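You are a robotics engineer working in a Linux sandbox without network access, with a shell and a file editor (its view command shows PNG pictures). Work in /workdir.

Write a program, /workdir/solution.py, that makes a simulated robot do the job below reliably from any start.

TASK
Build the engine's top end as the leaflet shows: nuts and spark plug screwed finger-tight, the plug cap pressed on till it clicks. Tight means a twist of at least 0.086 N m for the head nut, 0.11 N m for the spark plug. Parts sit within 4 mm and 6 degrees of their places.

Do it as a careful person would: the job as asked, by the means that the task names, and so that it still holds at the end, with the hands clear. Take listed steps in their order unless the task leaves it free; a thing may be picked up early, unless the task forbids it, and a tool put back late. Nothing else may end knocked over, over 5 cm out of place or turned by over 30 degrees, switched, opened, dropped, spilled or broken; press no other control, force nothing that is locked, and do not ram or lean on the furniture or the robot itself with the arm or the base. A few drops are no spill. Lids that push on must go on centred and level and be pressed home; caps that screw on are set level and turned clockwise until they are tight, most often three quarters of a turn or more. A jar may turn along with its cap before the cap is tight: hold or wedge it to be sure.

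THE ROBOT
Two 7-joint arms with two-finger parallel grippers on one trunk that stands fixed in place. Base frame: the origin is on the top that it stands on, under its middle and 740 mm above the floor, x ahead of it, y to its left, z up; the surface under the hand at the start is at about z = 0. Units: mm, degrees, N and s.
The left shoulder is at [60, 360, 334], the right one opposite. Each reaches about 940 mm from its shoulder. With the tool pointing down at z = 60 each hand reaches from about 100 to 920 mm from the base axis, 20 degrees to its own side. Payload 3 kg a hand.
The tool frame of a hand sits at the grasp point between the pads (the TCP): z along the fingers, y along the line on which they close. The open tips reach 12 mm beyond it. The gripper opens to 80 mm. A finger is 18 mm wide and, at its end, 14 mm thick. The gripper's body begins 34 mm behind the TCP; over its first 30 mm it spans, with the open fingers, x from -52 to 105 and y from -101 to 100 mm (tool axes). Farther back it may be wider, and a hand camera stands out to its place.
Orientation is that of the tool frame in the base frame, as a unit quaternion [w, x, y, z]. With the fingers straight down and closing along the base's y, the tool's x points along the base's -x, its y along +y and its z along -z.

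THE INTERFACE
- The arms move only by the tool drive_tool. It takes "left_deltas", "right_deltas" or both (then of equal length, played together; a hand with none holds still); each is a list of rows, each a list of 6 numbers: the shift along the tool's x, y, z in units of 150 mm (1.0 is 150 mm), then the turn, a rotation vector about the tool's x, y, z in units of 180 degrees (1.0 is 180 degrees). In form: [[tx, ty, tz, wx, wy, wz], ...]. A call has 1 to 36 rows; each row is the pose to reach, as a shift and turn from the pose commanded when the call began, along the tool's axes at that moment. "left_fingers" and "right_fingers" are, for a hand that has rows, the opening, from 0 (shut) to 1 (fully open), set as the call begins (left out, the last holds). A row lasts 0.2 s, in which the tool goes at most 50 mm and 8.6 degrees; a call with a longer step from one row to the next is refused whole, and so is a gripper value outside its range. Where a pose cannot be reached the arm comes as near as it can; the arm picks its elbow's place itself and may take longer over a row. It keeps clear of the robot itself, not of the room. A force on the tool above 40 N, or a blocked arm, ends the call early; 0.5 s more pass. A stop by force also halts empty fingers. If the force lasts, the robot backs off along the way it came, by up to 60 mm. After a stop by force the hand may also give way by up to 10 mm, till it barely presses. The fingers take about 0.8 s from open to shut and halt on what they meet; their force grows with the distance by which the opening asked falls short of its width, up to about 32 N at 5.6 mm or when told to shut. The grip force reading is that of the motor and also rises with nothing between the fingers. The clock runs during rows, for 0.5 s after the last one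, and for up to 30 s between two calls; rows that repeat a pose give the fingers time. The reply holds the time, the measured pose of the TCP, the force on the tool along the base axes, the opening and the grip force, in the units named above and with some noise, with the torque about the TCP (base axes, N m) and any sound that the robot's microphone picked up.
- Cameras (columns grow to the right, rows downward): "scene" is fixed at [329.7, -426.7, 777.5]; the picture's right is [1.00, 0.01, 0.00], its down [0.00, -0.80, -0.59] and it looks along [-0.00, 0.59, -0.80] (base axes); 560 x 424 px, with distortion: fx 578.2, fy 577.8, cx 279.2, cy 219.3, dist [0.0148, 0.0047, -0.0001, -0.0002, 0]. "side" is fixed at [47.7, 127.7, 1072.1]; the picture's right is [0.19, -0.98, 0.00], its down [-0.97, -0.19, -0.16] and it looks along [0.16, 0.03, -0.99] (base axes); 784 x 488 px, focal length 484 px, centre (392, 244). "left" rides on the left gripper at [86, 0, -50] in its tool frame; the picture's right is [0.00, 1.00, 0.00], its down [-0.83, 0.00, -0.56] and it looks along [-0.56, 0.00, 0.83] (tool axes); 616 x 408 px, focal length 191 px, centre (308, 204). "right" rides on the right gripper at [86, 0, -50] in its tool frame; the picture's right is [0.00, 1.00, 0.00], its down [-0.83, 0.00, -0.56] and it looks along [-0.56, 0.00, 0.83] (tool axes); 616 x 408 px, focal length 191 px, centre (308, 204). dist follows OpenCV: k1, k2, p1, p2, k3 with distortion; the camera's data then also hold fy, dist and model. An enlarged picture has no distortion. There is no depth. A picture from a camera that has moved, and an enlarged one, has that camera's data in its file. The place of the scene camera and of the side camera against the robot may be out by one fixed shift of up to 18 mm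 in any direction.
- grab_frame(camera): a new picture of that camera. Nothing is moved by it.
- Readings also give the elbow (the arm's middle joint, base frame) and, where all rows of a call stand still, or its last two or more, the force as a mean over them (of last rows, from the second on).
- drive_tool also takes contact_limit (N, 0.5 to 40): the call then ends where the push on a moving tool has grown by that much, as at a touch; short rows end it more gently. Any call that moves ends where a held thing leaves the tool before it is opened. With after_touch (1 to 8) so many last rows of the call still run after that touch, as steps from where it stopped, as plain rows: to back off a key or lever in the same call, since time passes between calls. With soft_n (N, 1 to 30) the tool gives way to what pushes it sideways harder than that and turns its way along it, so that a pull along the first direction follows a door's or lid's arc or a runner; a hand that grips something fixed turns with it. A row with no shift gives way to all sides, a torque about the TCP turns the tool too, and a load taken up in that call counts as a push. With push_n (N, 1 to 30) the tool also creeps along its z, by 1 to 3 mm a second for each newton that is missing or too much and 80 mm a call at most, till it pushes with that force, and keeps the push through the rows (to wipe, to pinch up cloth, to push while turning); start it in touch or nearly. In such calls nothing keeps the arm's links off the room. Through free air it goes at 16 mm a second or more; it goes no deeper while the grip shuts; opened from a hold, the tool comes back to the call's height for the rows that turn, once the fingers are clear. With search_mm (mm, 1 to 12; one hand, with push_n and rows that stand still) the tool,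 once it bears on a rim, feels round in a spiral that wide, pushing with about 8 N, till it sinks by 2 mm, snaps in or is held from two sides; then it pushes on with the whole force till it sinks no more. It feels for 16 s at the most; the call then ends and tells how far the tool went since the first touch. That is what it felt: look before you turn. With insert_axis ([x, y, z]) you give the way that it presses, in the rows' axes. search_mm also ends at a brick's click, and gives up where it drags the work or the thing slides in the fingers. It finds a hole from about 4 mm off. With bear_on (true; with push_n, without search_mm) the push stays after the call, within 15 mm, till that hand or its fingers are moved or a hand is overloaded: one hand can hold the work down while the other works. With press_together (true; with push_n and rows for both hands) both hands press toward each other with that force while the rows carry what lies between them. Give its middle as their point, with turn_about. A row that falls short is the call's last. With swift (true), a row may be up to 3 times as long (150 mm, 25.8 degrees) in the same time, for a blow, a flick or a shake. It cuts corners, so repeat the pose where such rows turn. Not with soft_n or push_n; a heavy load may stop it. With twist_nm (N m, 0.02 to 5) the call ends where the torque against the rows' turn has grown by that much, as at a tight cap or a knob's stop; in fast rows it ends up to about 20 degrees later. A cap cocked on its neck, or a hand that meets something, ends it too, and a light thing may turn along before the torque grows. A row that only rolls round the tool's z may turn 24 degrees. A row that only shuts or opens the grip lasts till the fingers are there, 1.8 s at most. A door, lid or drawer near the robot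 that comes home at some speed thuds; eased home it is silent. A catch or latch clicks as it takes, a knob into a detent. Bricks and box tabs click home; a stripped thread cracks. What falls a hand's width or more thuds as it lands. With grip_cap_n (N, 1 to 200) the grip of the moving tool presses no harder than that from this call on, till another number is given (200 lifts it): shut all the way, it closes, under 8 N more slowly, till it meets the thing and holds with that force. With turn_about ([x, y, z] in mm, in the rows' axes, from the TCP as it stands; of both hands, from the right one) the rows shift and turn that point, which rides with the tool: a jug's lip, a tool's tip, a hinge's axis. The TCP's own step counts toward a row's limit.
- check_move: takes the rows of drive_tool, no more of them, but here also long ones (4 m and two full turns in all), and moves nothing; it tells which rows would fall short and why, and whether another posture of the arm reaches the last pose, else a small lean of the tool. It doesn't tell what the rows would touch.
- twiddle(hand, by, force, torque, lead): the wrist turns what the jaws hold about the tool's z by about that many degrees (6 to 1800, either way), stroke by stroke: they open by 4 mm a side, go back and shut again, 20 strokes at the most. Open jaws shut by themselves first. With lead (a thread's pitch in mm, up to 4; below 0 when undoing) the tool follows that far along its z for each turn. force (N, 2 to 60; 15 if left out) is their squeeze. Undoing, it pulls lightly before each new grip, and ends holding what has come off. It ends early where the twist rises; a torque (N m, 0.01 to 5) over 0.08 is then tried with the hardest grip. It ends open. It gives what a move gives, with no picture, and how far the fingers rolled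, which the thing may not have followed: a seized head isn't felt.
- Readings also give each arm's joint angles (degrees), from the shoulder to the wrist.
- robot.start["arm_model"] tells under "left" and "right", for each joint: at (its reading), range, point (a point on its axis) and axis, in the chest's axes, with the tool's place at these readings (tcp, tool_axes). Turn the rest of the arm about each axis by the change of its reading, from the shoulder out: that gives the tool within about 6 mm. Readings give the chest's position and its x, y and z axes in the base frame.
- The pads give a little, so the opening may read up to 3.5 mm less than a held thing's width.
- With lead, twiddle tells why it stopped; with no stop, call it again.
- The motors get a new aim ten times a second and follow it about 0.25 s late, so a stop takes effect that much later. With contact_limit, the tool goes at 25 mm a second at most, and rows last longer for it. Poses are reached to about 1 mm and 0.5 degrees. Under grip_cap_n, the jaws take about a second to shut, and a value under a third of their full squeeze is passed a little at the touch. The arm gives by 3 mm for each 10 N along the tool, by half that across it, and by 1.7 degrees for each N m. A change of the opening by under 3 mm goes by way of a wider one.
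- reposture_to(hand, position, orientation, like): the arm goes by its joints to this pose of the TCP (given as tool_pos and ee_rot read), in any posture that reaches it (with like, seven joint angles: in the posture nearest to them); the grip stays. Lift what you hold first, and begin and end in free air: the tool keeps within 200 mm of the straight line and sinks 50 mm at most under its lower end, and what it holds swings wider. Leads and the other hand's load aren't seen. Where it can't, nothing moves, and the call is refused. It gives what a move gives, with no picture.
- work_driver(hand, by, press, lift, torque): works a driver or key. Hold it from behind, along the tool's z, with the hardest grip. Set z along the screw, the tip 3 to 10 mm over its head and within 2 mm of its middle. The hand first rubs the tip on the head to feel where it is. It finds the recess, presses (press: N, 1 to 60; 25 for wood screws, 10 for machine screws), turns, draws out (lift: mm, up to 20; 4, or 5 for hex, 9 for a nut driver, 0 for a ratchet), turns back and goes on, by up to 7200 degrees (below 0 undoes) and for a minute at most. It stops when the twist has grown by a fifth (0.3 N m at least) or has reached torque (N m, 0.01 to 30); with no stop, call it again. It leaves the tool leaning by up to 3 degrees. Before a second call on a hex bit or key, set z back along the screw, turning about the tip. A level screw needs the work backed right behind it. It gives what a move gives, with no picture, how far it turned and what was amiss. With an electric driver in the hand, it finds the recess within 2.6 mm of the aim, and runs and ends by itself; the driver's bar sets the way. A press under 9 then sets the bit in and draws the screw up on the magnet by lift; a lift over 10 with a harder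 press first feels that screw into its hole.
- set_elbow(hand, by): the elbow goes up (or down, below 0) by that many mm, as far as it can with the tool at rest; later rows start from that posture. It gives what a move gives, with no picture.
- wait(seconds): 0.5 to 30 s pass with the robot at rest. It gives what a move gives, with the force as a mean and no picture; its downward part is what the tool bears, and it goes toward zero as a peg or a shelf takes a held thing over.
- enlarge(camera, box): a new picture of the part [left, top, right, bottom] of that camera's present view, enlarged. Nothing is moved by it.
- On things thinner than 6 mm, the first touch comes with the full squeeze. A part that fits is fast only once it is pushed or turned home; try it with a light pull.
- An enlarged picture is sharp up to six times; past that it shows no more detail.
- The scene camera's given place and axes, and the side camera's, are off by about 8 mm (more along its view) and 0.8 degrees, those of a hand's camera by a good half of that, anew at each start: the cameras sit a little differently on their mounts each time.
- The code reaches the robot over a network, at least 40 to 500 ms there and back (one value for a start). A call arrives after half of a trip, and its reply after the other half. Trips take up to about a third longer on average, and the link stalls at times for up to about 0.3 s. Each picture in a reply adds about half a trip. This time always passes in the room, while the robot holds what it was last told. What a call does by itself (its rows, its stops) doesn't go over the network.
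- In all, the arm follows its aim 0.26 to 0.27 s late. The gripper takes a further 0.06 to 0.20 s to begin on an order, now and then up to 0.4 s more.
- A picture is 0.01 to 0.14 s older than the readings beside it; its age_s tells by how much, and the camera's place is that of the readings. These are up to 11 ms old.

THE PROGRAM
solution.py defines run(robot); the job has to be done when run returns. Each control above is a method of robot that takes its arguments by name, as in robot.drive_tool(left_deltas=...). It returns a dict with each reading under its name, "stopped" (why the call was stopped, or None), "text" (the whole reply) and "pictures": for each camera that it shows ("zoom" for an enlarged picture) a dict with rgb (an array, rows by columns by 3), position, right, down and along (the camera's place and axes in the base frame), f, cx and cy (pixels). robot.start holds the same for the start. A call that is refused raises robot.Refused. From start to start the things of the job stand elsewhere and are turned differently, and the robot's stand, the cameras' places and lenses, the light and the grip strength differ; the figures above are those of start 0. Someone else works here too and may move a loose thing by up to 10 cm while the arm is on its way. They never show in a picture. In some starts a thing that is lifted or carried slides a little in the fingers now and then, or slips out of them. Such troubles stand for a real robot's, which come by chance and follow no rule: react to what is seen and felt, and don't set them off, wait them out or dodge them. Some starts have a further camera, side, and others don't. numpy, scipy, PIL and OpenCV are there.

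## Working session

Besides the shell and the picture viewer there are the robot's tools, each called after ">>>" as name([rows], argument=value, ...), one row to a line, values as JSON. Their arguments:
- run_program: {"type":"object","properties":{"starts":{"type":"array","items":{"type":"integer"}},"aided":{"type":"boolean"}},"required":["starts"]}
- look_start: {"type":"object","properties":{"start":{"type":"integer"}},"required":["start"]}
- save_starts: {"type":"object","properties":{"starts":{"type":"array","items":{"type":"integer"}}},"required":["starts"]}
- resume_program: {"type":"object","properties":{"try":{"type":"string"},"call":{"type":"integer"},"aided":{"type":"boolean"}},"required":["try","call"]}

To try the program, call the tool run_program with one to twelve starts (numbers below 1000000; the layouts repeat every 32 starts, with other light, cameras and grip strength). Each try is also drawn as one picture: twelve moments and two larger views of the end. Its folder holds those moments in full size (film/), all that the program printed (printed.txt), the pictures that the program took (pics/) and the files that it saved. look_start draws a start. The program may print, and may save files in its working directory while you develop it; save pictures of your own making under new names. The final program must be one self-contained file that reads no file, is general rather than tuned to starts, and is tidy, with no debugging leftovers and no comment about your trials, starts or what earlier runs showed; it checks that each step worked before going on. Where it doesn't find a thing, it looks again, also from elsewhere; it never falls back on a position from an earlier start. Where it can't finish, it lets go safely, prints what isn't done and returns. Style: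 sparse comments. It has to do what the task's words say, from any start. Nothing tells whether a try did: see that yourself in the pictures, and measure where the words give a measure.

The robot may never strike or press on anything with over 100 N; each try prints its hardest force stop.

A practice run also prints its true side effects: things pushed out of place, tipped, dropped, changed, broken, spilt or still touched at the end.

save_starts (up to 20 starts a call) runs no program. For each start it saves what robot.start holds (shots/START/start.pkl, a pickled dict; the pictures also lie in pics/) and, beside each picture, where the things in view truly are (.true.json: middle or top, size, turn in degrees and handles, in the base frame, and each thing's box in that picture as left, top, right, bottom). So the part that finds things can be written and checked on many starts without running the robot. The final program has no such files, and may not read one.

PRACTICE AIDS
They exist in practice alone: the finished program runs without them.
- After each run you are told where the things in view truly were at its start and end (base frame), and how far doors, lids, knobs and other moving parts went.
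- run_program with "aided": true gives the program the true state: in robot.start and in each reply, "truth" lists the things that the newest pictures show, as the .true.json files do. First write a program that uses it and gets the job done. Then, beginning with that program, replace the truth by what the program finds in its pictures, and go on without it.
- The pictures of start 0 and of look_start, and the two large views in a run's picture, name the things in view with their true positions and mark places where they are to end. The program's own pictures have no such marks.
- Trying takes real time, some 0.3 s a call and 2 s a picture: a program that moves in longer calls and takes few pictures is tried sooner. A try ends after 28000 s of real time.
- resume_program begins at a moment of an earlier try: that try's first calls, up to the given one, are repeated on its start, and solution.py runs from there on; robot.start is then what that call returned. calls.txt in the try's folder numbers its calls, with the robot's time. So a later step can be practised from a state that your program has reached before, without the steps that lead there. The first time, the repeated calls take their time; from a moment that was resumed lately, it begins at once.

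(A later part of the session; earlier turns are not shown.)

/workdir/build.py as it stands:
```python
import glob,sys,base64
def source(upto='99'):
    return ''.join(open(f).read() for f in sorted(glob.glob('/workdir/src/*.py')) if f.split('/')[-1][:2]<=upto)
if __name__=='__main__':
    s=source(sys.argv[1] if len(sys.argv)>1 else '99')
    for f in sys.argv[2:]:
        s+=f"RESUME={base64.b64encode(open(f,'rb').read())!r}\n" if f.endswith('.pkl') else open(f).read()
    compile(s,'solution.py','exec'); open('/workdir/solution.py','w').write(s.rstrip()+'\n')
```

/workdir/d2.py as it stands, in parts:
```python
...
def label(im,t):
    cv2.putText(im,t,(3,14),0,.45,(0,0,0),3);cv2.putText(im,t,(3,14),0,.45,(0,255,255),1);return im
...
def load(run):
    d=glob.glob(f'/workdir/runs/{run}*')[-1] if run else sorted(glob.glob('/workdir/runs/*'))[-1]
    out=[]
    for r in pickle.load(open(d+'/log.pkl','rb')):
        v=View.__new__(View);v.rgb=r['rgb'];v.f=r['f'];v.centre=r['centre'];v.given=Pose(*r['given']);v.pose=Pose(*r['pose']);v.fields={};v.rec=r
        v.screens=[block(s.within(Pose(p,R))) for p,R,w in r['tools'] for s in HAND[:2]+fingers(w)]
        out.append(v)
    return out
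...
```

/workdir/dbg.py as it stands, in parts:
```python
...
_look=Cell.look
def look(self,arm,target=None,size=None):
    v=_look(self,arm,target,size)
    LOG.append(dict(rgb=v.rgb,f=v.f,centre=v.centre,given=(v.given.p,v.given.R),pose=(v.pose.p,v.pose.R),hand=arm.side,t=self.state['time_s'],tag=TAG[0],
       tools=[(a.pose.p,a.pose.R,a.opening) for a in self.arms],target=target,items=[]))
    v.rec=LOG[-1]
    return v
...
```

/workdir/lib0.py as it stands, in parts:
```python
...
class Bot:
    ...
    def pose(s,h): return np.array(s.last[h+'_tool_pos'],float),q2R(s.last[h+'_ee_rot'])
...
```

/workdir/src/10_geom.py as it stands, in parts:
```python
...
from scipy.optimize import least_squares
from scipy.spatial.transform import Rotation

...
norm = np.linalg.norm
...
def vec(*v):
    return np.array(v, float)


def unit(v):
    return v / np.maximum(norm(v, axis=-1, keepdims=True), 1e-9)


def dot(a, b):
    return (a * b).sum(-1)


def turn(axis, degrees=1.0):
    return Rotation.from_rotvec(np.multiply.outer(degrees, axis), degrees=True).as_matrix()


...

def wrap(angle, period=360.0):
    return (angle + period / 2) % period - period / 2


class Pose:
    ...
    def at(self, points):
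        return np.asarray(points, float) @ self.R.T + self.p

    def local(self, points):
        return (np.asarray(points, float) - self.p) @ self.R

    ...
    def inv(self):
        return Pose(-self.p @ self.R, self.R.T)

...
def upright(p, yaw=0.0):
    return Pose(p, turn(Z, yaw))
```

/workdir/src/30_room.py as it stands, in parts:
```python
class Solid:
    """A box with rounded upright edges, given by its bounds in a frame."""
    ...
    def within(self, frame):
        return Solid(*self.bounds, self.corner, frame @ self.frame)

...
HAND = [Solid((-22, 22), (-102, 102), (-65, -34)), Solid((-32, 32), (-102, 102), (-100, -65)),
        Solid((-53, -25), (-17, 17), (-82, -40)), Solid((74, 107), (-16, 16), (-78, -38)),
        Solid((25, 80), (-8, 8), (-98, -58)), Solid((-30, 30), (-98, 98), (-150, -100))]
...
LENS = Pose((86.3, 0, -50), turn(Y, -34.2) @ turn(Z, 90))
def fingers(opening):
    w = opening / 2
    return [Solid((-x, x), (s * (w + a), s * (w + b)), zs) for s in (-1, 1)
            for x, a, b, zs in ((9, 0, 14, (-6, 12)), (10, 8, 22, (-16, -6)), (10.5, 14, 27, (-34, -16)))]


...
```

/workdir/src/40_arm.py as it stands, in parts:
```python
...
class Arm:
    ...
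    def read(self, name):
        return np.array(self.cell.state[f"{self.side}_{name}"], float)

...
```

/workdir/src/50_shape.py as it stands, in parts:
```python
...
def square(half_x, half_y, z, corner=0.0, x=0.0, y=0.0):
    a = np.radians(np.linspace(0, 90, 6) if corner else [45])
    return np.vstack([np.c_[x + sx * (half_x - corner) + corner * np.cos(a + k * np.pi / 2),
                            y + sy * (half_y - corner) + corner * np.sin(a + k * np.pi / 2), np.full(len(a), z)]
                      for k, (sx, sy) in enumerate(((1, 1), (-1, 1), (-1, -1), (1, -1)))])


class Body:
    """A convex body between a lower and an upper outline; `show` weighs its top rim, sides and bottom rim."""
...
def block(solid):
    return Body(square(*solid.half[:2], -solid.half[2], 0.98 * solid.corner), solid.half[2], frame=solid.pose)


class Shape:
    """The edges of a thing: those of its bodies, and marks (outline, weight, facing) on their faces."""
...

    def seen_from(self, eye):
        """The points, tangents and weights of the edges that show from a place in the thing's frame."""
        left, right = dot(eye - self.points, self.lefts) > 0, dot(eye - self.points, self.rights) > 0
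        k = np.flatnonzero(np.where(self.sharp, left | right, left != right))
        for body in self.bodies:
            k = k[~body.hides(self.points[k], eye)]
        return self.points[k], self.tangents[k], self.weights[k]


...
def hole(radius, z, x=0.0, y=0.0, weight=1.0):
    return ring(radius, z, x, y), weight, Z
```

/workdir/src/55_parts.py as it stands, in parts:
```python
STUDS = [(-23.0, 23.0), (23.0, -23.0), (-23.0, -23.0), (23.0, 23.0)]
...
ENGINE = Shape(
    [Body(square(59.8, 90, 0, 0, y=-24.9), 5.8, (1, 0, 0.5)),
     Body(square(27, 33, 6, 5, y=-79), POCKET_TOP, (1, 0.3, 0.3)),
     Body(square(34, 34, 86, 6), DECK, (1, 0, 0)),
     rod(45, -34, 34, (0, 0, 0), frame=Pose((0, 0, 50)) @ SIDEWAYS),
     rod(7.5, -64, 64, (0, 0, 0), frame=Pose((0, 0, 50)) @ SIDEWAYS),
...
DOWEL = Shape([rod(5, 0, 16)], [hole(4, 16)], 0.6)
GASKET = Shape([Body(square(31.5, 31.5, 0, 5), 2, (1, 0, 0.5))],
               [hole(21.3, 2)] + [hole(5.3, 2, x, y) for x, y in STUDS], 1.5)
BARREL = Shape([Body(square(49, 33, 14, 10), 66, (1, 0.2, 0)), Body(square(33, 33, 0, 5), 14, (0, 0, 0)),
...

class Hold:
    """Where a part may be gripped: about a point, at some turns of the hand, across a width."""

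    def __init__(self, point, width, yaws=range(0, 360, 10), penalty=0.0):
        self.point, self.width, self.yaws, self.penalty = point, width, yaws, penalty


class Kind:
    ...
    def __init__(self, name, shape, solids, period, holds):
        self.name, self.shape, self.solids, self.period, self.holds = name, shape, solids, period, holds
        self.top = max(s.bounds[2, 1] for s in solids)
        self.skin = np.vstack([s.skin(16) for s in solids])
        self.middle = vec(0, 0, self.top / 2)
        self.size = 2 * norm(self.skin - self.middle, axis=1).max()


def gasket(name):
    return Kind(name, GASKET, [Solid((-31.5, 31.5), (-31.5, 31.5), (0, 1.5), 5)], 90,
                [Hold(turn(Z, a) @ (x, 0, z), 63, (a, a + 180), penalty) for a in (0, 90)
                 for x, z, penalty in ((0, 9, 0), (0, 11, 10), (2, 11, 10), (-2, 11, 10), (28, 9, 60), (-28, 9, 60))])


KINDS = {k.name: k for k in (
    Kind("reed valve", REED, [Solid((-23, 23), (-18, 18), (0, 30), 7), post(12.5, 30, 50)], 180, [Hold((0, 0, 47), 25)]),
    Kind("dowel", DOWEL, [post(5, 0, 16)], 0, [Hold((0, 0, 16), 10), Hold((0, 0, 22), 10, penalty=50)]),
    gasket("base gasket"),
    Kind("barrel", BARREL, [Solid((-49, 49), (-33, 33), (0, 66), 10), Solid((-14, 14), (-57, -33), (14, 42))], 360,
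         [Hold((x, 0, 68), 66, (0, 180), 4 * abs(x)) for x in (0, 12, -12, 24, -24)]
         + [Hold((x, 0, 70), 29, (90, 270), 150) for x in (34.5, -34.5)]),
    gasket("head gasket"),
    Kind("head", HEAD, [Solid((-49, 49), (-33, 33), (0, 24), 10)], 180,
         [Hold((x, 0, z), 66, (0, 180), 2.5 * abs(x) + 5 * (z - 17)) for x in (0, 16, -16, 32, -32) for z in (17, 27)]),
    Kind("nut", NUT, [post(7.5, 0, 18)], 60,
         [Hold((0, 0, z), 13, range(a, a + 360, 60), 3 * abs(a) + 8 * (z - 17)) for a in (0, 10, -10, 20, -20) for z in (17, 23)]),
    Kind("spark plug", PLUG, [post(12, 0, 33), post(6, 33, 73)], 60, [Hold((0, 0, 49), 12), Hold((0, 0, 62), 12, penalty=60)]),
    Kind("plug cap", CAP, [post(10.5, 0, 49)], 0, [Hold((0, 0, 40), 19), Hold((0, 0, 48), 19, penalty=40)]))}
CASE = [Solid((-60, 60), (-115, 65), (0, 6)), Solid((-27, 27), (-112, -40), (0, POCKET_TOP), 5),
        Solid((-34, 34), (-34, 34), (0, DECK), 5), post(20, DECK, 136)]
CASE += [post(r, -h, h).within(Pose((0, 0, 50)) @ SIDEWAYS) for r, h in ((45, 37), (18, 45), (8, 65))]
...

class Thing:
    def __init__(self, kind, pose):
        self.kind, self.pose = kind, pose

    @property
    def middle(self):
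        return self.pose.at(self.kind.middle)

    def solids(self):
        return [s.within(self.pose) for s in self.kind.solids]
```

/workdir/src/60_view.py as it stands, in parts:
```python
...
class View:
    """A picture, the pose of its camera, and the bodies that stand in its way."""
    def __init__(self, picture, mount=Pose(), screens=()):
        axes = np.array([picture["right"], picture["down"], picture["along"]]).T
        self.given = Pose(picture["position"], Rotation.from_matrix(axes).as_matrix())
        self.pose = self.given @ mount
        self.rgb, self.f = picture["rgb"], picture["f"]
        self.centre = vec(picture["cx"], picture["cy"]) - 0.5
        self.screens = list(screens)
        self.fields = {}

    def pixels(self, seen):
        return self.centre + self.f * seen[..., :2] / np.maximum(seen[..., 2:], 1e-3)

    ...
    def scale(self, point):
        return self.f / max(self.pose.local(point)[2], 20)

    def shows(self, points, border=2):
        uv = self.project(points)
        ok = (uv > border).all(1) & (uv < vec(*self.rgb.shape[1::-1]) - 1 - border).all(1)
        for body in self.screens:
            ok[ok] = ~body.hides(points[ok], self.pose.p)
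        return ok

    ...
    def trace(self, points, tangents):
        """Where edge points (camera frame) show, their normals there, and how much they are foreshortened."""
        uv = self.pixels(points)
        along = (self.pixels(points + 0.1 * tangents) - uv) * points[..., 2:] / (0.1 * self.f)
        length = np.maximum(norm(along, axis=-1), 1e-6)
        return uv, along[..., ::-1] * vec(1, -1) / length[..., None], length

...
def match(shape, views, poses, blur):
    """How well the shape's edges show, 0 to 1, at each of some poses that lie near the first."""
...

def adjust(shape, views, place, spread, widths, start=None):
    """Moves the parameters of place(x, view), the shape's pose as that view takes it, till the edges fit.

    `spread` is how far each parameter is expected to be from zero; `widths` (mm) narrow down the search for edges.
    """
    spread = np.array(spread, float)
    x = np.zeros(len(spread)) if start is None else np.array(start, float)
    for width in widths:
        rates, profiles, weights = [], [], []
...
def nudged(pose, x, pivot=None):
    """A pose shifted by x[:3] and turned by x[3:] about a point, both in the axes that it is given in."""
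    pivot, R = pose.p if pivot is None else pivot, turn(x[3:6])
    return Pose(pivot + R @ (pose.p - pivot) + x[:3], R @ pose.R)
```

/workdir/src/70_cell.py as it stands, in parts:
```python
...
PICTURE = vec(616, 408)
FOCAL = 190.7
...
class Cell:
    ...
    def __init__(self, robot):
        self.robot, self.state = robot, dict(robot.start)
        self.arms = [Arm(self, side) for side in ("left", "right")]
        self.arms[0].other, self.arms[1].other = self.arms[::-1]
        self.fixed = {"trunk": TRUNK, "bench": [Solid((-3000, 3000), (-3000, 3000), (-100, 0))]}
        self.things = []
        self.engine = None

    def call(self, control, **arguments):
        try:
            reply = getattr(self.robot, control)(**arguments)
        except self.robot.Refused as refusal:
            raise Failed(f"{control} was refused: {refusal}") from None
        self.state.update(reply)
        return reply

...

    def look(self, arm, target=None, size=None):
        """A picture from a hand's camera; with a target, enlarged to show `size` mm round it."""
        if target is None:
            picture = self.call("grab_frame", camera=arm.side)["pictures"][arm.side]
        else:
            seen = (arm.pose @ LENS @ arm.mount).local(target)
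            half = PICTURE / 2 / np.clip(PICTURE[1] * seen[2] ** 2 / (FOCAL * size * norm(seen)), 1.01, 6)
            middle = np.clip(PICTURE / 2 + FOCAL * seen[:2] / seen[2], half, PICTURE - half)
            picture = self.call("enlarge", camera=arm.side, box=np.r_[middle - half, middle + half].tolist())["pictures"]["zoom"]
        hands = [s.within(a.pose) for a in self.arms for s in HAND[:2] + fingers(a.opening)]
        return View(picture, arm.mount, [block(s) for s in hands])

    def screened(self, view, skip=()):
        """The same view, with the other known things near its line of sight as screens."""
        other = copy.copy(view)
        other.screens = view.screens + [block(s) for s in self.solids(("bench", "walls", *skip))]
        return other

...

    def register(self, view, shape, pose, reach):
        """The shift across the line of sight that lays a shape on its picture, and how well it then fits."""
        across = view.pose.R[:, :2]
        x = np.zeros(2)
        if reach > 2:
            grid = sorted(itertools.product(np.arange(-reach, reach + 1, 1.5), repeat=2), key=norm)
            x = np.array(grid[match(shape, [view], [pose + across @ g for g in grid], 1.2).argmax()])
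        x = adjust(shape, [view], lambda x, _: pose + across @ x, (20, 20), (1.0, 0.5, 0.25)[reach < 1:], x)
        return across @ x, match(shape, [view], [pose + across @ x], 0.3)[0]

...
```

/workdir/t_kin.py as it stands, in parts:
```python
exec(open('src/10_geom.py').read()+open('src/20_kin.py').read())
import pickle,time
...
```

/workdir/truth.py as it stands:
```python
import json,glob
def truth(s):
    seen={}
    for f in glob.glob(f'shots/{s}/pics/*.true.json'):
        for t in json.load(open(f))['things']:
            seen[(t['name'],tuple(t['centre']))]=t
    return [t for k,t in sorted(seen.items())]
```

View /workdir/v/a.png

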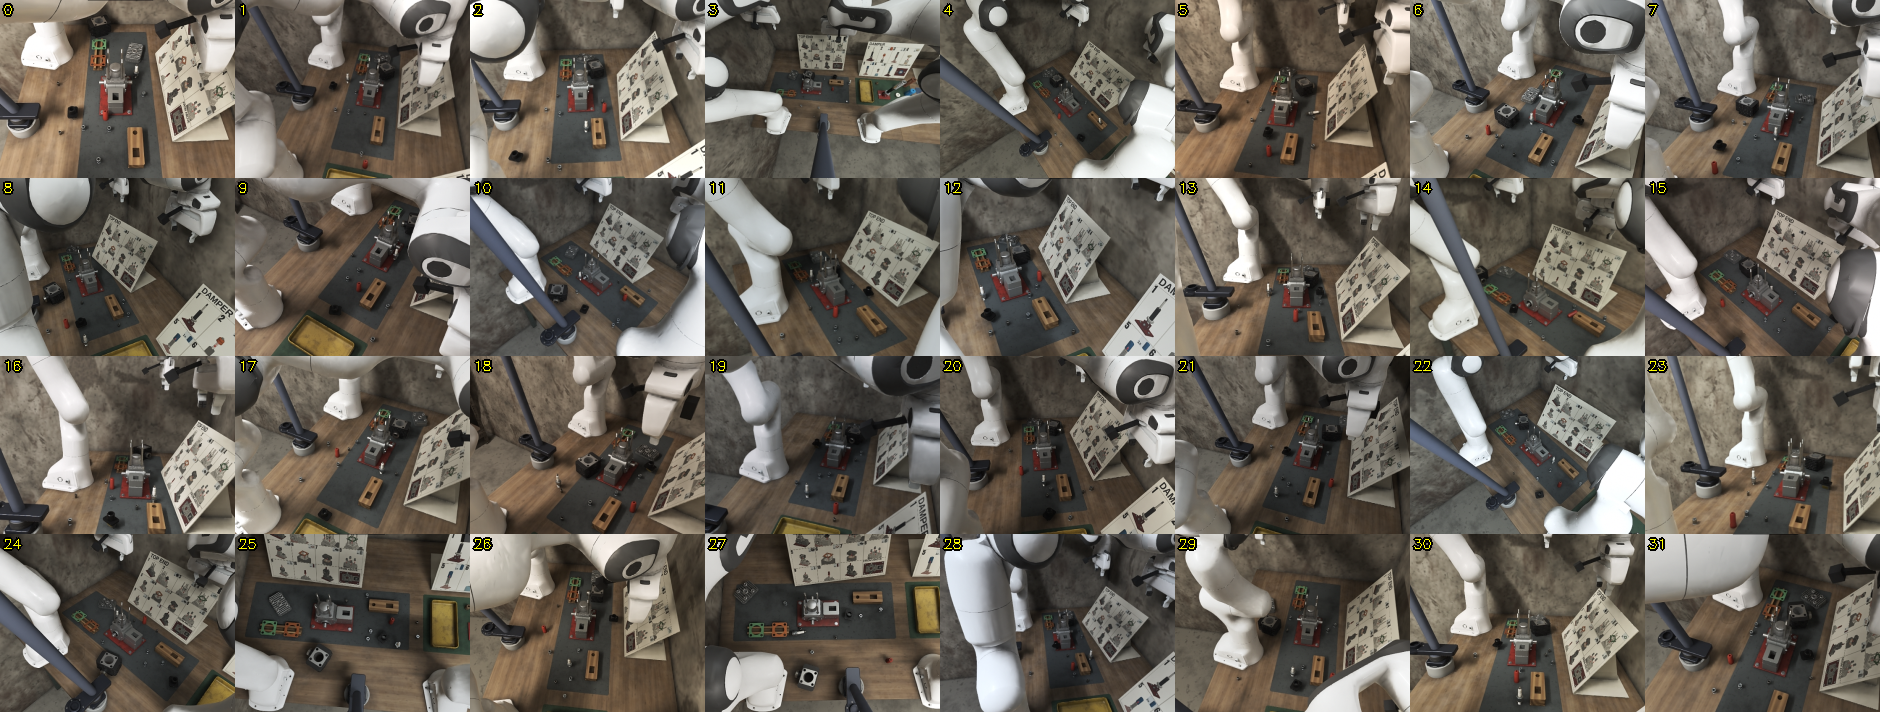

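```bash
cd /workdir; python3 - <<'E'
import re
p='src/55_parts.py';s=open(p).read()
s=s.replace('''GASKET = Shape([Body(square(31.5, 31.5, 0, 5), 2, (1, 0, 0.5))],
               [hole(21.3, 2)] + [hole(5.3, 2, x, y) for x, y in STUDS], 1.5)''','''GASKET = Shape([Body(square(31.5, 31.5, 0, 5), 1.5, (1, 0, 0.5))],
               [hole(21.3, 1.5)] + [hole(5.3, 1.5, x, y) for x, y in STUDS], 1.5)''')
s=s.replace('''

class Hold:''','''SHEET = Pose((0, 0, 0), turn(X, -28.7))
LEAFLET = Shape([Body(square(210, 0.5, 0), 301, frame=SHEET)], step=5)


class Hold:''')
s=s.replace('''        self.size = 2 * norm(self.skin - self.middle, axis=1).max()
''','''        self.size = 2 * norm(self.skin - self.middle, axis=1).max()
        self.corners = np.vstack([(b.low, b.high)[k] for b in shape.bodies for k in (0, 1)])
        self.grain = float(np.clip(self.size / 25, 1.5, 4))

    def laid(self, R):
        """The pose of this orientation with the middle over the origin and the lowest point on it."""
        return Pose(np.r_[-(R @ self.middle)[:2], -(self.corners @ R[2]).min()], R)

    def spun(self, R, period):
        step = np.degrees(4 * self.grain / self.size)
        return [self.laid(turn(Z, a) @ R) for a in np.linspace(0, period, int(period / step) + 1, endpoint=False)]

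    def standing(self):
        return self.spun(np.eye(3), self.period)

    def fallen(self):
        """The poses in which it lies on the other faces of its hull."""
        hull, downs = ConvexHull(self.corners), [-Z]
        for face, plane in zip(hull.simplices, hull.equations):
            shares = np.linalg.lstsq((self.corners[face] - self.middle).T, plane[:3], rcond=None)[0]
            twins = turn(Z, np.arange(0, 360, self.period if self.period > 60 else 5)) @ plane[:3]
            if shares.min() > -1e-6 and (twins @ np.array(downs).T).max() < 0.98:
                downs.append(plane[:3])
        return [pose for down in downs[1:] for pose in self.spun(aligning(down, -Z), 360)]
''')
open(p,'w').write(s)
p='src/10_geom.py';s=open(p).read()
s=s.replace("from scipy.spatial.transform","from scipy.spatial import ConvexHull\nfrom scipy.spatial.transform")
s=s.replace('''def wrap(''','''def aligning(a, b):
    """The least turn that takes one direction to another."""
    axis = np.cross(a, b)
    return turn(unit(axis) if norm(axis) > 1e-6 else X, np.degrees(np.arctan2(norm(axis), a @ b)))


def wrap(''')
open(p,'w').write(s)

p='src/60_view.py';s=open(p).read()
s=s.replace('''def adjust(''','''def scan(shape, view, rests, spots, blur):
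    """The match of the shape in each of some poses about the origin, moved to each of some spots near one another."""
    middle = spots.mean(0)
    shifts = ((spots - middle) @ view.pose.R).astype(np.float32)
    scores = np.zeros((len(rests), len(spots)))
    for k, rest in enumerate(rests):
        seen = view.pose.inv @ (rest + middle)
        points, tangents, weights = shape.seen_from(seen.inv.p, 300)
        _, normals, length = view.trace(seen.at(points), tangents @ seen.R.T)
        uv = view.pixels(seen.at(points).astype(np.float32) + shifts[:, None])
        response = view.response(uv, normals.astype(np.float32), blur * view.scale(middle))
        scores[k] = np.minimum(response, 1) @ (weights * length) / (weights @ length + 1e-6)
    return scores


def adjust(''')
s=s.replace('''self.centre = vec(picture["cx"], picture["cy"]) - 0.5''','''self.centre = np.float32([picture["cx"] - 0.5, picture["cy"] - 0.5])''')
open(p,'w').write(s)
p='src/50_shape.py';s=open(p).read()
s=s.replace('''    def seen_from(self, eye):
        """The points, tangents and weights of the edges that show from a place in the thing's frame."""
        left, right = dot(eye - self.points, self.lefts) > 0, dot(eye - self.points, self.rights) > 0
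        k = np.flatnonzero(np.where(self.sharp, left | right, left != right))
''','''    def seen_from(self, eye, most=9999):
        """The points, tangents and weights of the edges that show from a place in the thing's frame."""
        left, right = dot(eye - self.points, self.lefts) > 0, dot(eye - self.points, self.rights) > 0
        k = np.flatnonzero(np.where(self.sharp, left | right, left != right))
        k = k[::len(k) // most + 1]
''')
open(p,'w').write(s)

p='src/70_cell.py';s=open(p).read()
a=s.index("    def look(");b=s.index("    def screened")
s=s[:a]+'''    def picture(self, camera, box=None, tiles=1):
        """A camera's picture, or a part of it enlarged and put together from tiles."""
        if box is None:
            return self.call("grab_frame", camera=camera)["pictures"][camera]
        xs, ys = np.linspace(box[:2], box[2:], tiles + 1).T.tolist()
        parts = [[self.call("enlarge", camera=camera, box=[xs[i], ys[j], xs[i + 1], ys[j + 1]])["pictures"]["zoom"]
                  for i in range(tiles)] for j in range(tiles)]
        return dict(parts[0][0], rgb=np.vstack([np.hstack([part["rgb"] for part in row]) for row in parts]))

    def look(self, arm, target=None, size=None, tiles=1):
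        """A view from a hand's camera; with a target, enlarged to show `size` mm round it."""
        box = None
        if target is not None:
            seen = (arm.pose @ LENS @ arm.mount).local(target)
            half = PICTURE / 2 / np.clip(PICTURE[1] * seen[2] ** 2 / (FOCAL * size * norm(seen)), 1.01, 6)
            middle = np.clip(PICTURE / 2 + FOCAL * seen[:2] / seen[2], half, PICTURE - half)
            box = np.r_[middle - half, middle + half]
        hands = [s.within(a.pose) for a in self.arms for s in HAND[:2] + fingers(a.opening)]
        return View(self.picture(arm.side, box, tiles), arm.mount, [block(s) for s in hands])

'''+s[b:]
open(p,'w').write(s)
p='dbg.py';s=open(p).read()
s=s.replace("def look(self,arm,target=None,size=None):\n    v=_look(self,arm,target,size)","def look(self,arm,target=None,size=None,tiles=1):\n    v=_look(self,arm,target,size,tiles)")
open(p,'w').write(s)
E
cat > t3.py <<'E'
from d2 import *
from truth import truth
for k in KINDS.values(): print(k.name,k.size,k.grain,len(k.standing()),len(k.fallen()),sorted({round(p.tilt) for p in k.fallen()}))
def grid(centre,reach,step):
    a=np.arange(-reach,reach+step/2,step)
    return centre+np.stack(np.meshgrid(a,a,[0]),-1).reshape(-1,3)
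def reds(view):
    rgb=cv2.GaussianBlur(view.rgb.astype('f4'),(0,0),1)
    r,g,b=np.moveaxis(rgb,2,0)
    red=(r-g-np.abs(g-b))/(r+10)>0.3
    labels,n=ndimage.label(ndimage.binary_dilation(red,iterations=3))
    out=[]
    for k in range(1,n+1):
        ys,xs=np.nonzero(red&(labels==k))
        rays=np.c_[(np.c_[xs,ys]-view.centre)/view.f,np.ones(len(xs))]@view.pose.R.T
        P=view.pose.p+rays*((6-view.pose.p[2])/rays[:,2:])
        c=(P.min(0)+P.max(0))/2
        out.append((len(xs)/view.scale(c)**2,c))
    return sorted(out,key=lambda o:-o[0]),red
import os
ims=[]
for n in sorted(map(int,os.listdir('shots'))):
    s=pickle.load(open(f'shots/{n}/start.pkl','rb'))
    g=[t for t in truth(n) if t['name']=='base gasket'][0]['centre'];E=vec(g[0]+75,g[1]-245,0)
    v=View(s['pictures']['scene']);o,red=reds(v)
    t=time.time();out=[]
    for a,c in o[:3]:
        if a<150: continue
        spots=grid(c*vec(1,1,0),75,5);rests=[upright((0,0,0),y)@Pose((0,25,0)) for y in range(0,360,8)]
        S=scan(ENGINE,v,rests,spots,2.5);i,j=np.unravel_index(S.argmax(),S.shape);P=rests[i]+spots[j]
        x=adjust(ENGINE,[v],lambda x,v:nudged(P,x),[10,10,10,1,1,5],[4,2,1]);P=nudged(P,x)
        out.append(f"{a:.0f} {c[:2]-E[:2]} S {S.max():.2f} fit {match(ENGINE,[v],[P],.8)[0]:.2f} err {P.p-E} {P.yaw:.1f}")
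    print(n,*out,f'{time.time()-t:.1f}s',sep=' | ')
E
python3 t3.py
```

```text
reed valve 72.61642688231127 2.9046570752924508 20 440 [59, 65, 72, 90, 106, 118, 126, 180]
dowel 18.867962264113206 1.5 1 40 [90, 180]
base gasket 84.96656034061566 3.3986624136246264 10 120 [90, 180]
barrel 128.3091954408774 4.0 51 561 [64, 90, 105, 180]
head gasket 84.96656034061566 3.3986624136246264 10 120 [90, 180]
head 112.61993444628386 4.0 23 135 [92, 93, 180]
nut 23.430749027719962 1.5 5 50 [94, 180]
spark plug 76.84399781375251 3.0737599125501003 7 80 [100, 180]
plug cap 53.31041174104736 2.1324164696418944 1 80 [92, 180]
0 | 6476 [  0.84 -57.11] S 0.44 fit 0.48 err [ 0.71 -8.45 12.77] 0.5 | 0.7s
1 | 5053 [-10.83 -56.43] S 0.39 fit 0.40 err [-10.78  -7.75  -5.75] 0.8 | 538 [  27.3  -403.24] S 0.20 fit 0.19 err [  62.25 -339.51    0.72] -9.0 | 1.4s
2 | 5445 [  5.88 -59.14] S 0.48 fit 0.46 err [  6.24 -20.73  -1.01] 0.0 | 861 [ 111.58 -114.47] S 0.21 fit 0.13 err [137.97 -73.52 -18.82] 166.3 | 1.4s
3 | 4355 [ -34.15 -655.94] S 0.19 fit 0.20 err [-128.27 -715.86  -17.99] 77.5 | 4235 [-55.96 -16.13] S 0.40 fit 0.43 err [-27.9    8.26  10.89] 2.3 | 438 [ -17.05 -205.92] S 0.12 fit 0.17 err [ -36.93 -146.42   22.03] 175.1 | 2.2s
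4 | 4342 [-64.22 -34.24] S 0.41 fit 0.45 err [-27.28 -17.46   9.01] 0.2 | 649 [-127.47  -75.36] S 0.15 fit 0.18 err [-95.53 -28.74  44.1 ] 0.5 | 1.5s
5 | 4822 [ -7.78 -38.62] S 0.43 fit 0.42 err [-5.92 -9.51  8.94] 0.2 | 853 [ -22.71 -261.75] S 0.18 fit 0.14 err [  16.59 -179.39   -1.7 ] 4.0 | 1.5s
6 | 3912 [ 10.72 -21.92] S 0.38 fit 0.38 err [17.52 -0.53 16.85] -1.1 | 682 [-172.57 -243.65] S 0.08 fit 0.08 err [ -84.16 -302.97    9.7 ] -89.5 | 1.5s
7 | 2715 [ 31.55 -57.98] S 0.40 fit 0.40 err [-11.07  -8.18  -8.46] -0.2 | 1726 [-42.16 -60.97] S 0.41 fit 0.40 err [-11.05  -8.3   -8.37] -0.2 | 755 [-165.94 -357.95] S 0.08 fit 0.08 err [ -63.6  -312.      4.08] -82.8 | 2.3s
8 | 4689 [-10.27 -30.54] S 0.40 fit 0.43 err [-12.01  -5.75  12.09] 0.3 | 754 [-171.36 -241.14] S 0.16 fit 0.16 err [-100.74 -183.79    3.3 ] -0.3 | 1.5s
9 | 3745 [  4.56 -58.45] S 0.42 fit 0.39 err [ 11.7  -14.8   22.26] -0.2 | 716 [   1.59 -240.13] S 0.16 fit 0.21 err [ 101.26 -300.41  -15.31] -90.4 | 1.6s
10 | 3774 [-40.73 -40.3 ] S 0.39 fit 0.45 err [-5.89 -8.2   9.98] -0.2 | 766 [  37.04 -224.87] S 0.11 fit 0.14 err [ 113.7  -258.29    4.58] -3.5 | 169 [  38.76 -113.11] S 0.21 fit 0.45 err [-6.5  -8.71 10.96] -0.2 | 2.4s
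11 | 5704 [ 21.32 -47.55] S 0.35 fit 0.42 err [ 13.37 -15.57  18.87] -0.7 | 0.8s
12 | 5527 [15.67 17.15] S 0.37 fit 0.47 err [ 9.07  4.24 32.94] -0.6 | 1014 [152.58  12.3 ] S 0.14 fit 0.12 err [153.68 -16.38   4.21] -14.3 | 411 [ 366.04 -428.96] S 0.14 fit 0.11 err [ 413.57 -412.72    8.32] -158.6 | 1.9s
13 | 5747 [ -4.61 -61.23] S 0.41 fit 0.41 err [-5.   -4.04 14.63] 0.5 | 0.7s
14 | 5051 [ -4.24 -26.16] S 0.44 fit 0.47 err [-7.15 -6.67  7.34] 0.1 | 762 [  76.48 -159.14] S 0.18 fit 0.13 err [  94.26 -240.94   -2.38] -172.1 | 1.3s
15 | 5604 [-12.44 -17.38] S 0.41 fit 0.51 err [-13.99   3.67   4.36] 0.7 | 771 [-170.47   96.81] S 0.18 fit 0.14 err [-227.64  112.57    5.54] -77.3 | 1.4s
16 | 4863 [ -9.14 -37.63] S 0.50 fit 0.48 err [-9.22  3.09 -3.29] 0.4 | 991 [-109.98  -15.  ] S 0.26 fit 0.24 err [-12.26 -43.21 -12.77] -88.4 | 1.3s
17 | 4209 [  1.84 -21.24] S 0.43 fit 0.42 err [ 7.   -1.57 18.34] -0.4 | 707 [-164.99 -100.61] S 0.09 fit 0.07 err [-239.68  -99.63    5.68] 16.0 | 1.2s
18 | 4663 [-12.45 -21.86] S 0.34 fit 0.40 err [-5.71 -7.49 25.3 ] 0.7 | 878 [ 119.58 -149.1 ] S 0.15 fit 0.12 err [185.07 -82.27   1.95] -43.9 | 1.2s
19 | 4182 [ -9.2  -23.82] S 0.37 fit 0.41 err [ -3.93 -16.96  22.44] 0.3 | 881 [  63.29 -343.11] S 0.27 fit 0.24 err [  79.07 -350.59  -13.67] 179.0 | 1.2s
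20 | 5260 [ -4.87 -13.08] S 0.35 fit 0.46 err [-4.73  3.31 17.32] -0.8 | 869 [-127.14  -84.55] S 0.19 fit 0.15 err [-86.18 -33.06  11.53] 82.1 | 1.2s
21 | 4963 [ -3.74 -43.05] S 0.40 fit 0.41 err [-1.65 -8.86 14.08] 0.5 | 774 [ 135.01 -163.67] S 0.17 fit 0.20 err [ 170.42 -206.29   -7.33] 0.7 | 1.2s
22 | 4420 [-31.31 -19.5 ] S 0.40 fit 0.47 err [ 3.56 -5.67 14.3 ] -0.4 | 562 [ -31.44 -281.26] S 0.15 fit 0.17 err [ -54.14 -251.61   -0.96] -0.7 | 1.8s
23 | 3787 [ 14.3  -25.44] S 0.41 fit 0.45 err [15.37  5.93  2.64] -0.6 | 803 [-132.61 -292.4 ] S 0.08 fit 0.07 err [-190.33 -330.94    3.02] 172.4 | 2.0s
24 | 5311 [ -0.07 -34.75] S 0.42 fit 0.48 err [ -1.2  -14.56   6.13] -0.2 | 770 [162.18 -37.25] S 0.10 fit 0.11 err [135.47 -55.84  14.69] 160.2 | 2.0s
25 | 5536 [-15.41 -14.19] S 0.43 fit 0.51 err [-9.24  7.47 31.51] 1.7 | 616 [  -5.04 -630.03] S 0.15 fit 0.48 err [ -47.7  -622.49    0.79] 91.8 | 565 [   7.78 -283.14] S 0.15 fit 0.14 err [ -59.64 -374.48   15.37] -178.8 | 3.0s
26 | 5068 [-16.76 -45.03] S 0.42 fit 0.43 err [-15.74  -4.45   7.52] 0.1 | 697 [-208.21  -73.64] S 0.13 fit 0.13 err [-221.05   -1.64   15.17] -0.9 | 1.5s
27 | 4781 [ -2.17 -19.88] S 0.49 fit 0.59 err [ 2.83  3.2  21.98] 0.6 | 408 [-207.27 -331.17] S 0.17 fit 0.14 err [-269.23 -312.77   11.04] -176.3 | 1.8s
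28 | 1437 [-38.66   1.55] S 0.34 fit 0.37 err [  0.2  -18.66  19.64] 0.0 | 1275 [  5.76 -65.22] S 0.36 fit 0.37 err [  0.15 -18.93  19.83] 0.0 | 861 [  17.78 -242.63] S 0.15 fit 0.14 err [  50.97 -298.75   -5.57] 88.5 | 2.3s
29 | 5479 [-12.03 -19.82] S 0.44 fit 0.43 err [-10.83  10.25  20.1 ] -0.2 | 270 [ 115.72 -228.97] S 0.18 fit 0.14 err [  60.52 -289.49   -7.07] -57.2 | 1.3s
30 | 5462 [-34.48  -8.99] S 0.40 fit 0.47 err [-33.34   5.6   13.87] 1.0 | 909 [ -46.78 -160.46] S 0.19 fit 0.19 err [  22.76 -167.8   -11.03] 2.5 | 1.4s
31 | 5560 [ -5.22 -41.61] S 0.51 fit 0.49 err [-4.62  3.06  9.1 ] 0.2 | 693 [-156.34 -107.15] S 0.11 fit 0.05 err [-236.42 -160.87    7.17] 144.3 | 164 [41.39 63.45] S 0.36 fit 0.49 err [-4.63  3.1   9.03] 0.2 | 2.3s
32 | 3635 [ 38.   -38.92] S 0.34 fit 0.37 err [ 16.37 -16.27  19.33] -0.4 | 1244 [ -35.9  -109.08] S 0.27 fit 0.37 err [ 16.45 -16.52  19.59] -0.4 | 1.4s
36 | 3701 [  6.43 -44.42] S 0.40 fit 0.43 err [ -0.26   8.13 -13.28] -0.6 | 750 [-115.96  -56.69] S 0.22 fit 0.15 err [-143.17    0.81    1.71] -152.0 | 1.5s
37 | 5278 [ -4.85 -22.41] S 0.45 fit 0.44 err [-0.63  9.   20.37] -0.0 | 670 [ -17.91 -252.53] S 0.20 fit 0.25 err [  79.3  -287.99  -12.17] -90.0 | 1.6s
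61 | 5135 [  -6.72 -664.01] S 0.25 fit 0.25 err [ -57.05 -566.48   11.14] -0.1 | 668 [ 152.93 -253.71] S 0.13 fit 0.15 err [ 175.14 -262.73    7.72] 178.5 | 249 [   37.77 -1013.56] S 0.17 fit 0.18 err [  82.73 -994.36   -8.7 ] 7.7 | 2.4s
64 | 5589 [ -0.99 -35.2 ] S 0.39 fit 0.40 err [-0.07  1.76  1.86] -0.2 | 0.7s
68 | 4113 [  7.95 -48.37] S 0.44 fit 0.47 err [  9.71 -15.19  -1.43] -0.9 | 905 [-108.93  -50.39] S 0.25 fit 0.19 err [-173.65    3.92  -11.09] 176.3 | 262 [ 319.39 -392.69] S 0.15 fit 0.10 err [ 375.65 -306.45  -13.05] -89.5 | 1.9s
```

```bash
cd /workdir; python3 - <<'E'
p='src/70_cell.py';s=open(p).read()
a=s.index("    def register(")
s=s[:a].rstrip()+"\n\n\n"
s=s.replace('''        self.things = []
        self.engine = None
''','''        self.things = []
        self.engine = None
        self.ready = []
''')
s=s.replace('''    def picture(''','''    def furnish(self, engine, doubt=0.0):
        """Sets out the fixed things of the work place round the engine stand."""
        self.engine = engine
        far = 2000
        self.fixed.update({name: [s.within(engine) for s in group] for name, group in {
            "engine": CASE, "holder": [HOLDER], "rack": RACK,
            "walls": [Solid((-far, far), (410 - doubt, far), (0, far)), Solid((405 - doubt, far), (-far, far), (0, far))],
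            "next job": [Solid((-130, 130), (-600, -420), (0, 32)), Solid((-130, 400), (-far, -580), (0, 260)),
                         Solid((165, 400), (-far, -450), (0, 265))]}.items()})

    def picture(''')
s=s.replace('''self.solids(("bench", "walls", *skip))''','''self.solids(("bench", "walls", "unseen", *skip))''')
open(p,'w').write(s)
p='src/55_parts.py';s=open(p).read()
s=s.replace('''

class Thing:''','''HOLDER = Solid((40, 100), (-330, -190), (0, 39))
RACK = [Solid((-97, -53), (100, 300), (0, 4)), Solid((-91, -83), (105, 295), (0, 18)), Solid((-67, -59), (105, 295), (0, 18))]
SHELVES = [CASE[0], HOLDER, Solid((-91, -59), (105, 295), (0, 18))]


class Thing:''')
open(p,'w').write(s)
p='src/60_view.py';s=open(p).read()
s=s.replace('''def adjust(''','''def sweep(shape, view, rests, spots, grain, count=1):
    """The poses, best first and apart from one another, that match best among all rests at all spots."""
    middle = rests[0].at(shape.points.mean(0))
    spots = spots[view.shows(spots + middle)]
    scores, chosen = np.zeros(len(spots)), np.zeros(len(spots), int)
    patches = np.unique((spots[:, :2] - spots[:, :2].min(0, initial=1e4)) // 125, axis=0, return_inverse=True)[1].ravel()
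    for patch in set(patches):
        table = scan(shape, view, rests, spots[patches == patch], grain / 2)
        scores[patches == patch], chosen[patches == patch] = table.max(0), table.argmax(0)
    found = []
    while len(found) < count and scores.max(initial=0) > 0.08:
        k = scores.argmax()
        found.append(rests[chosen[k]] + spots[k])
        scores[norm(spots - spots[k], axis=1) < 6 * grain] = 0
    return found


def grid(xs, ys, step):
    return np.stack(np.meshgrid(np.arange(*xs, step), np.arange(*ys, step), 0.0), -1).reshape(-1, 3)


def register(view, shape, pose, reach=0):
    """The shift across the line of sight that lays a shape on its picture, and how well it then fits."""
    across = aligning(Z, unit(pose.p - view.pose.p))[:, :2]
    x = np.zeros(2)
    if reach:
        shifts = grid((-reach, reach), (-reach, reach), 1.5)[:, :2]
        x = shifts[scan(shape, view, [Pose((0, 0, 0), pose.R)], pose.p + shifts @ across.T, 1.2).argmax()]
    x = adjust(shape, [view], lambda x, _: pose + across @ x, (30, 30), (1.0, 0.5, 0.25), x)
    return across @ x, match(shape, [view], [pose + across @ x], 0.3)[0]


def adjust(''')
open(p,'w').write(s)
E
cat > t3.py <<'E'
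from d2 import *
from truth import truth
import os
for n in sorted(map(int,os.listdir('shots')))[int(sys.argv[1])::2]:
    s=pickle.load(open(f'shots/{n}/start.pkl','rb'))
    g=[t for t in truth(n) if t['name']=='base gasket'][0]['centre'];E=vec(g[0]+75,g[1]-245,0)
    for cam in ('scene',):
        v=View(s['pictures'][cam])
        t=time.time();out=[]
        for P in sweep(ENGINE,v,[upright((0,0,0),y) for y in range(0,360,10)],grid((100,650),(-700,800),8),8,4):
            x=adjust(ENGINE,[v],lambda x,v:nudged(P,x),[10,10,10,1,1,5],[4,2,1]);P=nudged(P,x)
            out.append(f"fit {match(ENGINE,[v],[P],.8)[0]:.2f} err {norm(P.p-E):.0f} {P.yaw:.0f}")
        print(n,cam,*out,f'{time.time()-t:.1f}s',sep=' | ',flush=True)
E
(python3 t3.py 0 > /tmp/a & python3 t3.py 1 > /tmp/b; wait); sort -n /tmp/a /tmp/b
```

```text
0 | scene | fit 0.48 err 15 1 | fit 0.19 err 136 -179 | fit 0.17 err 149 -179 | fit 0.14 err 359 -179 | 5.6s
1 | scene | fit 0.40 err 15 1 | fit 0.21 err 195 -179 | fit 0.21 err 236 180 | fit 0.18 err 340 14 | 8.9s
2 | scene | fit 0.46 err 21 0 | fit 0.18 err 259 -165 | fit 0.21 err 334 -165 | fit 0.22 err 328 -180 | 6.8s
3 | scene | fit 0.43 err 31 2 | fit 0.23 err 699 -6 | fit 0.20 err 644 -77 | fit 0.20 err 651 9 | 11.5s
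4 | scene | fit 0.45 err 34 0 | fit 0.16 err 388 -1 | fit 0.13 err 358 18 | fit 0.22 err 71 179 | 8.8s
5 | scene | fit 0.42 err 14 0 | fit 0.21 err 386 -156 | fit 0.19 err 202 -1 | fit 0.19 err 341 -151 | 9.4s
6 | scene | fit 0.38 err 25 -1 | fit 0.24 err 347 -146 | fit 0.17 err 275 162 | fit 0.15 err 246 108 | 7.7s
7 | scene | fit 0.40 err 16 -0 | fit 0.20 err 285 -160 | fit 0.17 err 181 -156 | fit 0.19 err 203 14 | 7.1s
8 | scene | fit 0.43 err 18 0 | fit 0.24 err 52 179 | fit 0.18 err 224 8 | fit 0.17 err 306 106 | 8.1s
9 | scene | fit 0.39 err 29 -0 | fit 0.22 err 196 -2 | fit 0.18 err 337 0 | fit 0.14 err 217 -11 | 7.0s
10 | scene | fit 0.45 err 14 -0 | fit 0.18 err 256 168 | fit 0.17 err 432 -91 | fit 0.15 err 484 -96 | 7.2s
11 | scene | fit 0.42 err 28 -1 | fit 0.17 err 225 -30 | fit 0.19 err 186 -110 | fit 0.12 err 252 150 | 7.3s
12 | scene | fit 0.47 err 34 -1 | fit 0.31 err 47 178 | fit 0.16 err 260 178 | fit 0.18 err 543 177 | 7.3s
13 | scene | fit 0.41 err 16 0 | fit 0.31 err 341 -162 | fit 0.22 err 261 -166 | fit 0.30 err 50 -179 | 8.6s
14 | scene | fit 0.47 err 12 0 | fit 0.14 err 369 152 | fit 0.13 err 407 160 | fit 0.16 err 524 163 | 6.2s
15 | scene | fit 0.51 err 15 1 | fit 0.16 err 406 115 | fit 0.14 err 319 -157 | fit 0.19 err 348 100 | 8.5s
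16 | scene | fit 0.48 err 10 0 | fit 0.37 err 36 -179 | fit 0.20 err 255 180 | fit 0.15 err 227 -101 | 5.2s
17 | scene | fit 0.42 err 20 -0 | fit 0.20 err 309 179 | fit 0.19 err 216 -179 | fit 0.15 err 302 164 | 8.7s
18 | scene | fit 0.40 err 27 1 | fit 0.17 err 277 169 | fit 0.20 err 238 179 | fit 0.16 err 406 -128 | 7.6s
19 | scene | fit 0.41 err 29 0 | fit 0.24 err 359 179 | fit 0.20 err 299 90 | fit 0.18 err 320 -90 | 6.4s
20 | scene | fit 0.46 err 18 -1 | fit 0.24 err 327 -165 | fit 0.30 err 42 178 | fit 0.19 err 371 168 | 8.0s
21 | scene | fit 0.41 err 17 0 | fit 0.17 err 358 -160 | fit 0.16 err 209 175 | fit 0.14 err 309 167 | 9.2s
22 | scene | fit 0.47 err 16 -0 | fit 0.18 err 470 -106 | fit 0.17 err 594 158 | fit 0.20 err 428 -92 | 10.2s
23 | scene | fit 0.45 err 17 -1 | fit 0.20 err 298 -148 | fit 0.20 err 194 116 | fit 0.20 err 175 119 | 9.0s
24 | scene | fit 0.48 err 16 -0 | fit 0.18 err 280 179 | fit 0.19 err 46 12 | fit 0.23 err 63 179 | 8.3s
25 | scene | fit 0.51 err 33 2 | fit 0.20 err 503 -90 | fit 0.20 err 506 90 | fit 0.22 err 51 -177 | 7.3s
26 | scene | fit 0.42 err 18 0 | fit 0.25 err 306 -90 | fit 0.18 err 152 -104 | fit 0.20 err 248 179 | 8.0s
27 | scene | fit 0.59 err 22 1 | fit 0.20 err 79 -179 | fit 0.16 err 378 -4 | fit 0.17 err 265 -2 | 6.9s
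28 | scene | fit 0.37 err 27 0 | fit 0.27 err 275 -172 | fit 0.23 err 324 175 | fit 0.24 err 236 -96 | 7.6s
29 | scene | fit 0.43 err 25 -0 | fit 0.19 err 190 -180 | fit 0.18 err 92 89 | fit 0.19 err 287 -93 | 6.8s
30 | scene | fit 0.47 err 37 1 | fit 0.22 err 312 -178 | fit 0.19 err 273 179 | fit 0.30 err 60 -178 | 7.6s
31 | scene | fit 0.49 err 11 0 | fit 0.18 err 260 106 | fit 0.23 err 54 -179 | fit 0.14 err 225 166 | 8.1s
32 | scene | fit 0.37 err 30 -0 | fit 0.22 err 332 141 | fit 0.26 err 353 -139 | fit 0.16 err 235 -54 | 6.9s
36 | scene | fit 0.43 err 16 -1 | fit 0.26 err 310 -147 | fit 0.22 err 305 -150 | fit 0.18 err 251 -96 | 10.3s
37 | scene | fit 0.44 err 22 -0 | fit 0.16 err 301 168 | fit 0.16 err 221 -2 | fit 0.15 err 404 -41 | 7.8s
61 | scene | fit 0.26 err 571 -0 | fit 0.25 err 484 89 | fit 0.20 err 748 -93 | fit 0.25 err 302 87 | 7.8s
64 | scene | fit 0.41 err 5 -1 | fit 0.16 err 234 -3 | fit 0.16 err 328 145 | fit 0.18 err 289 163 | 7.8s
68 | scene | fit 0.47 err 18 -1 | fit 0.31 err 249 -161 | fit 0.25 err 186 -180 | fit 0.35 err 54 -180 | 6.8s
```

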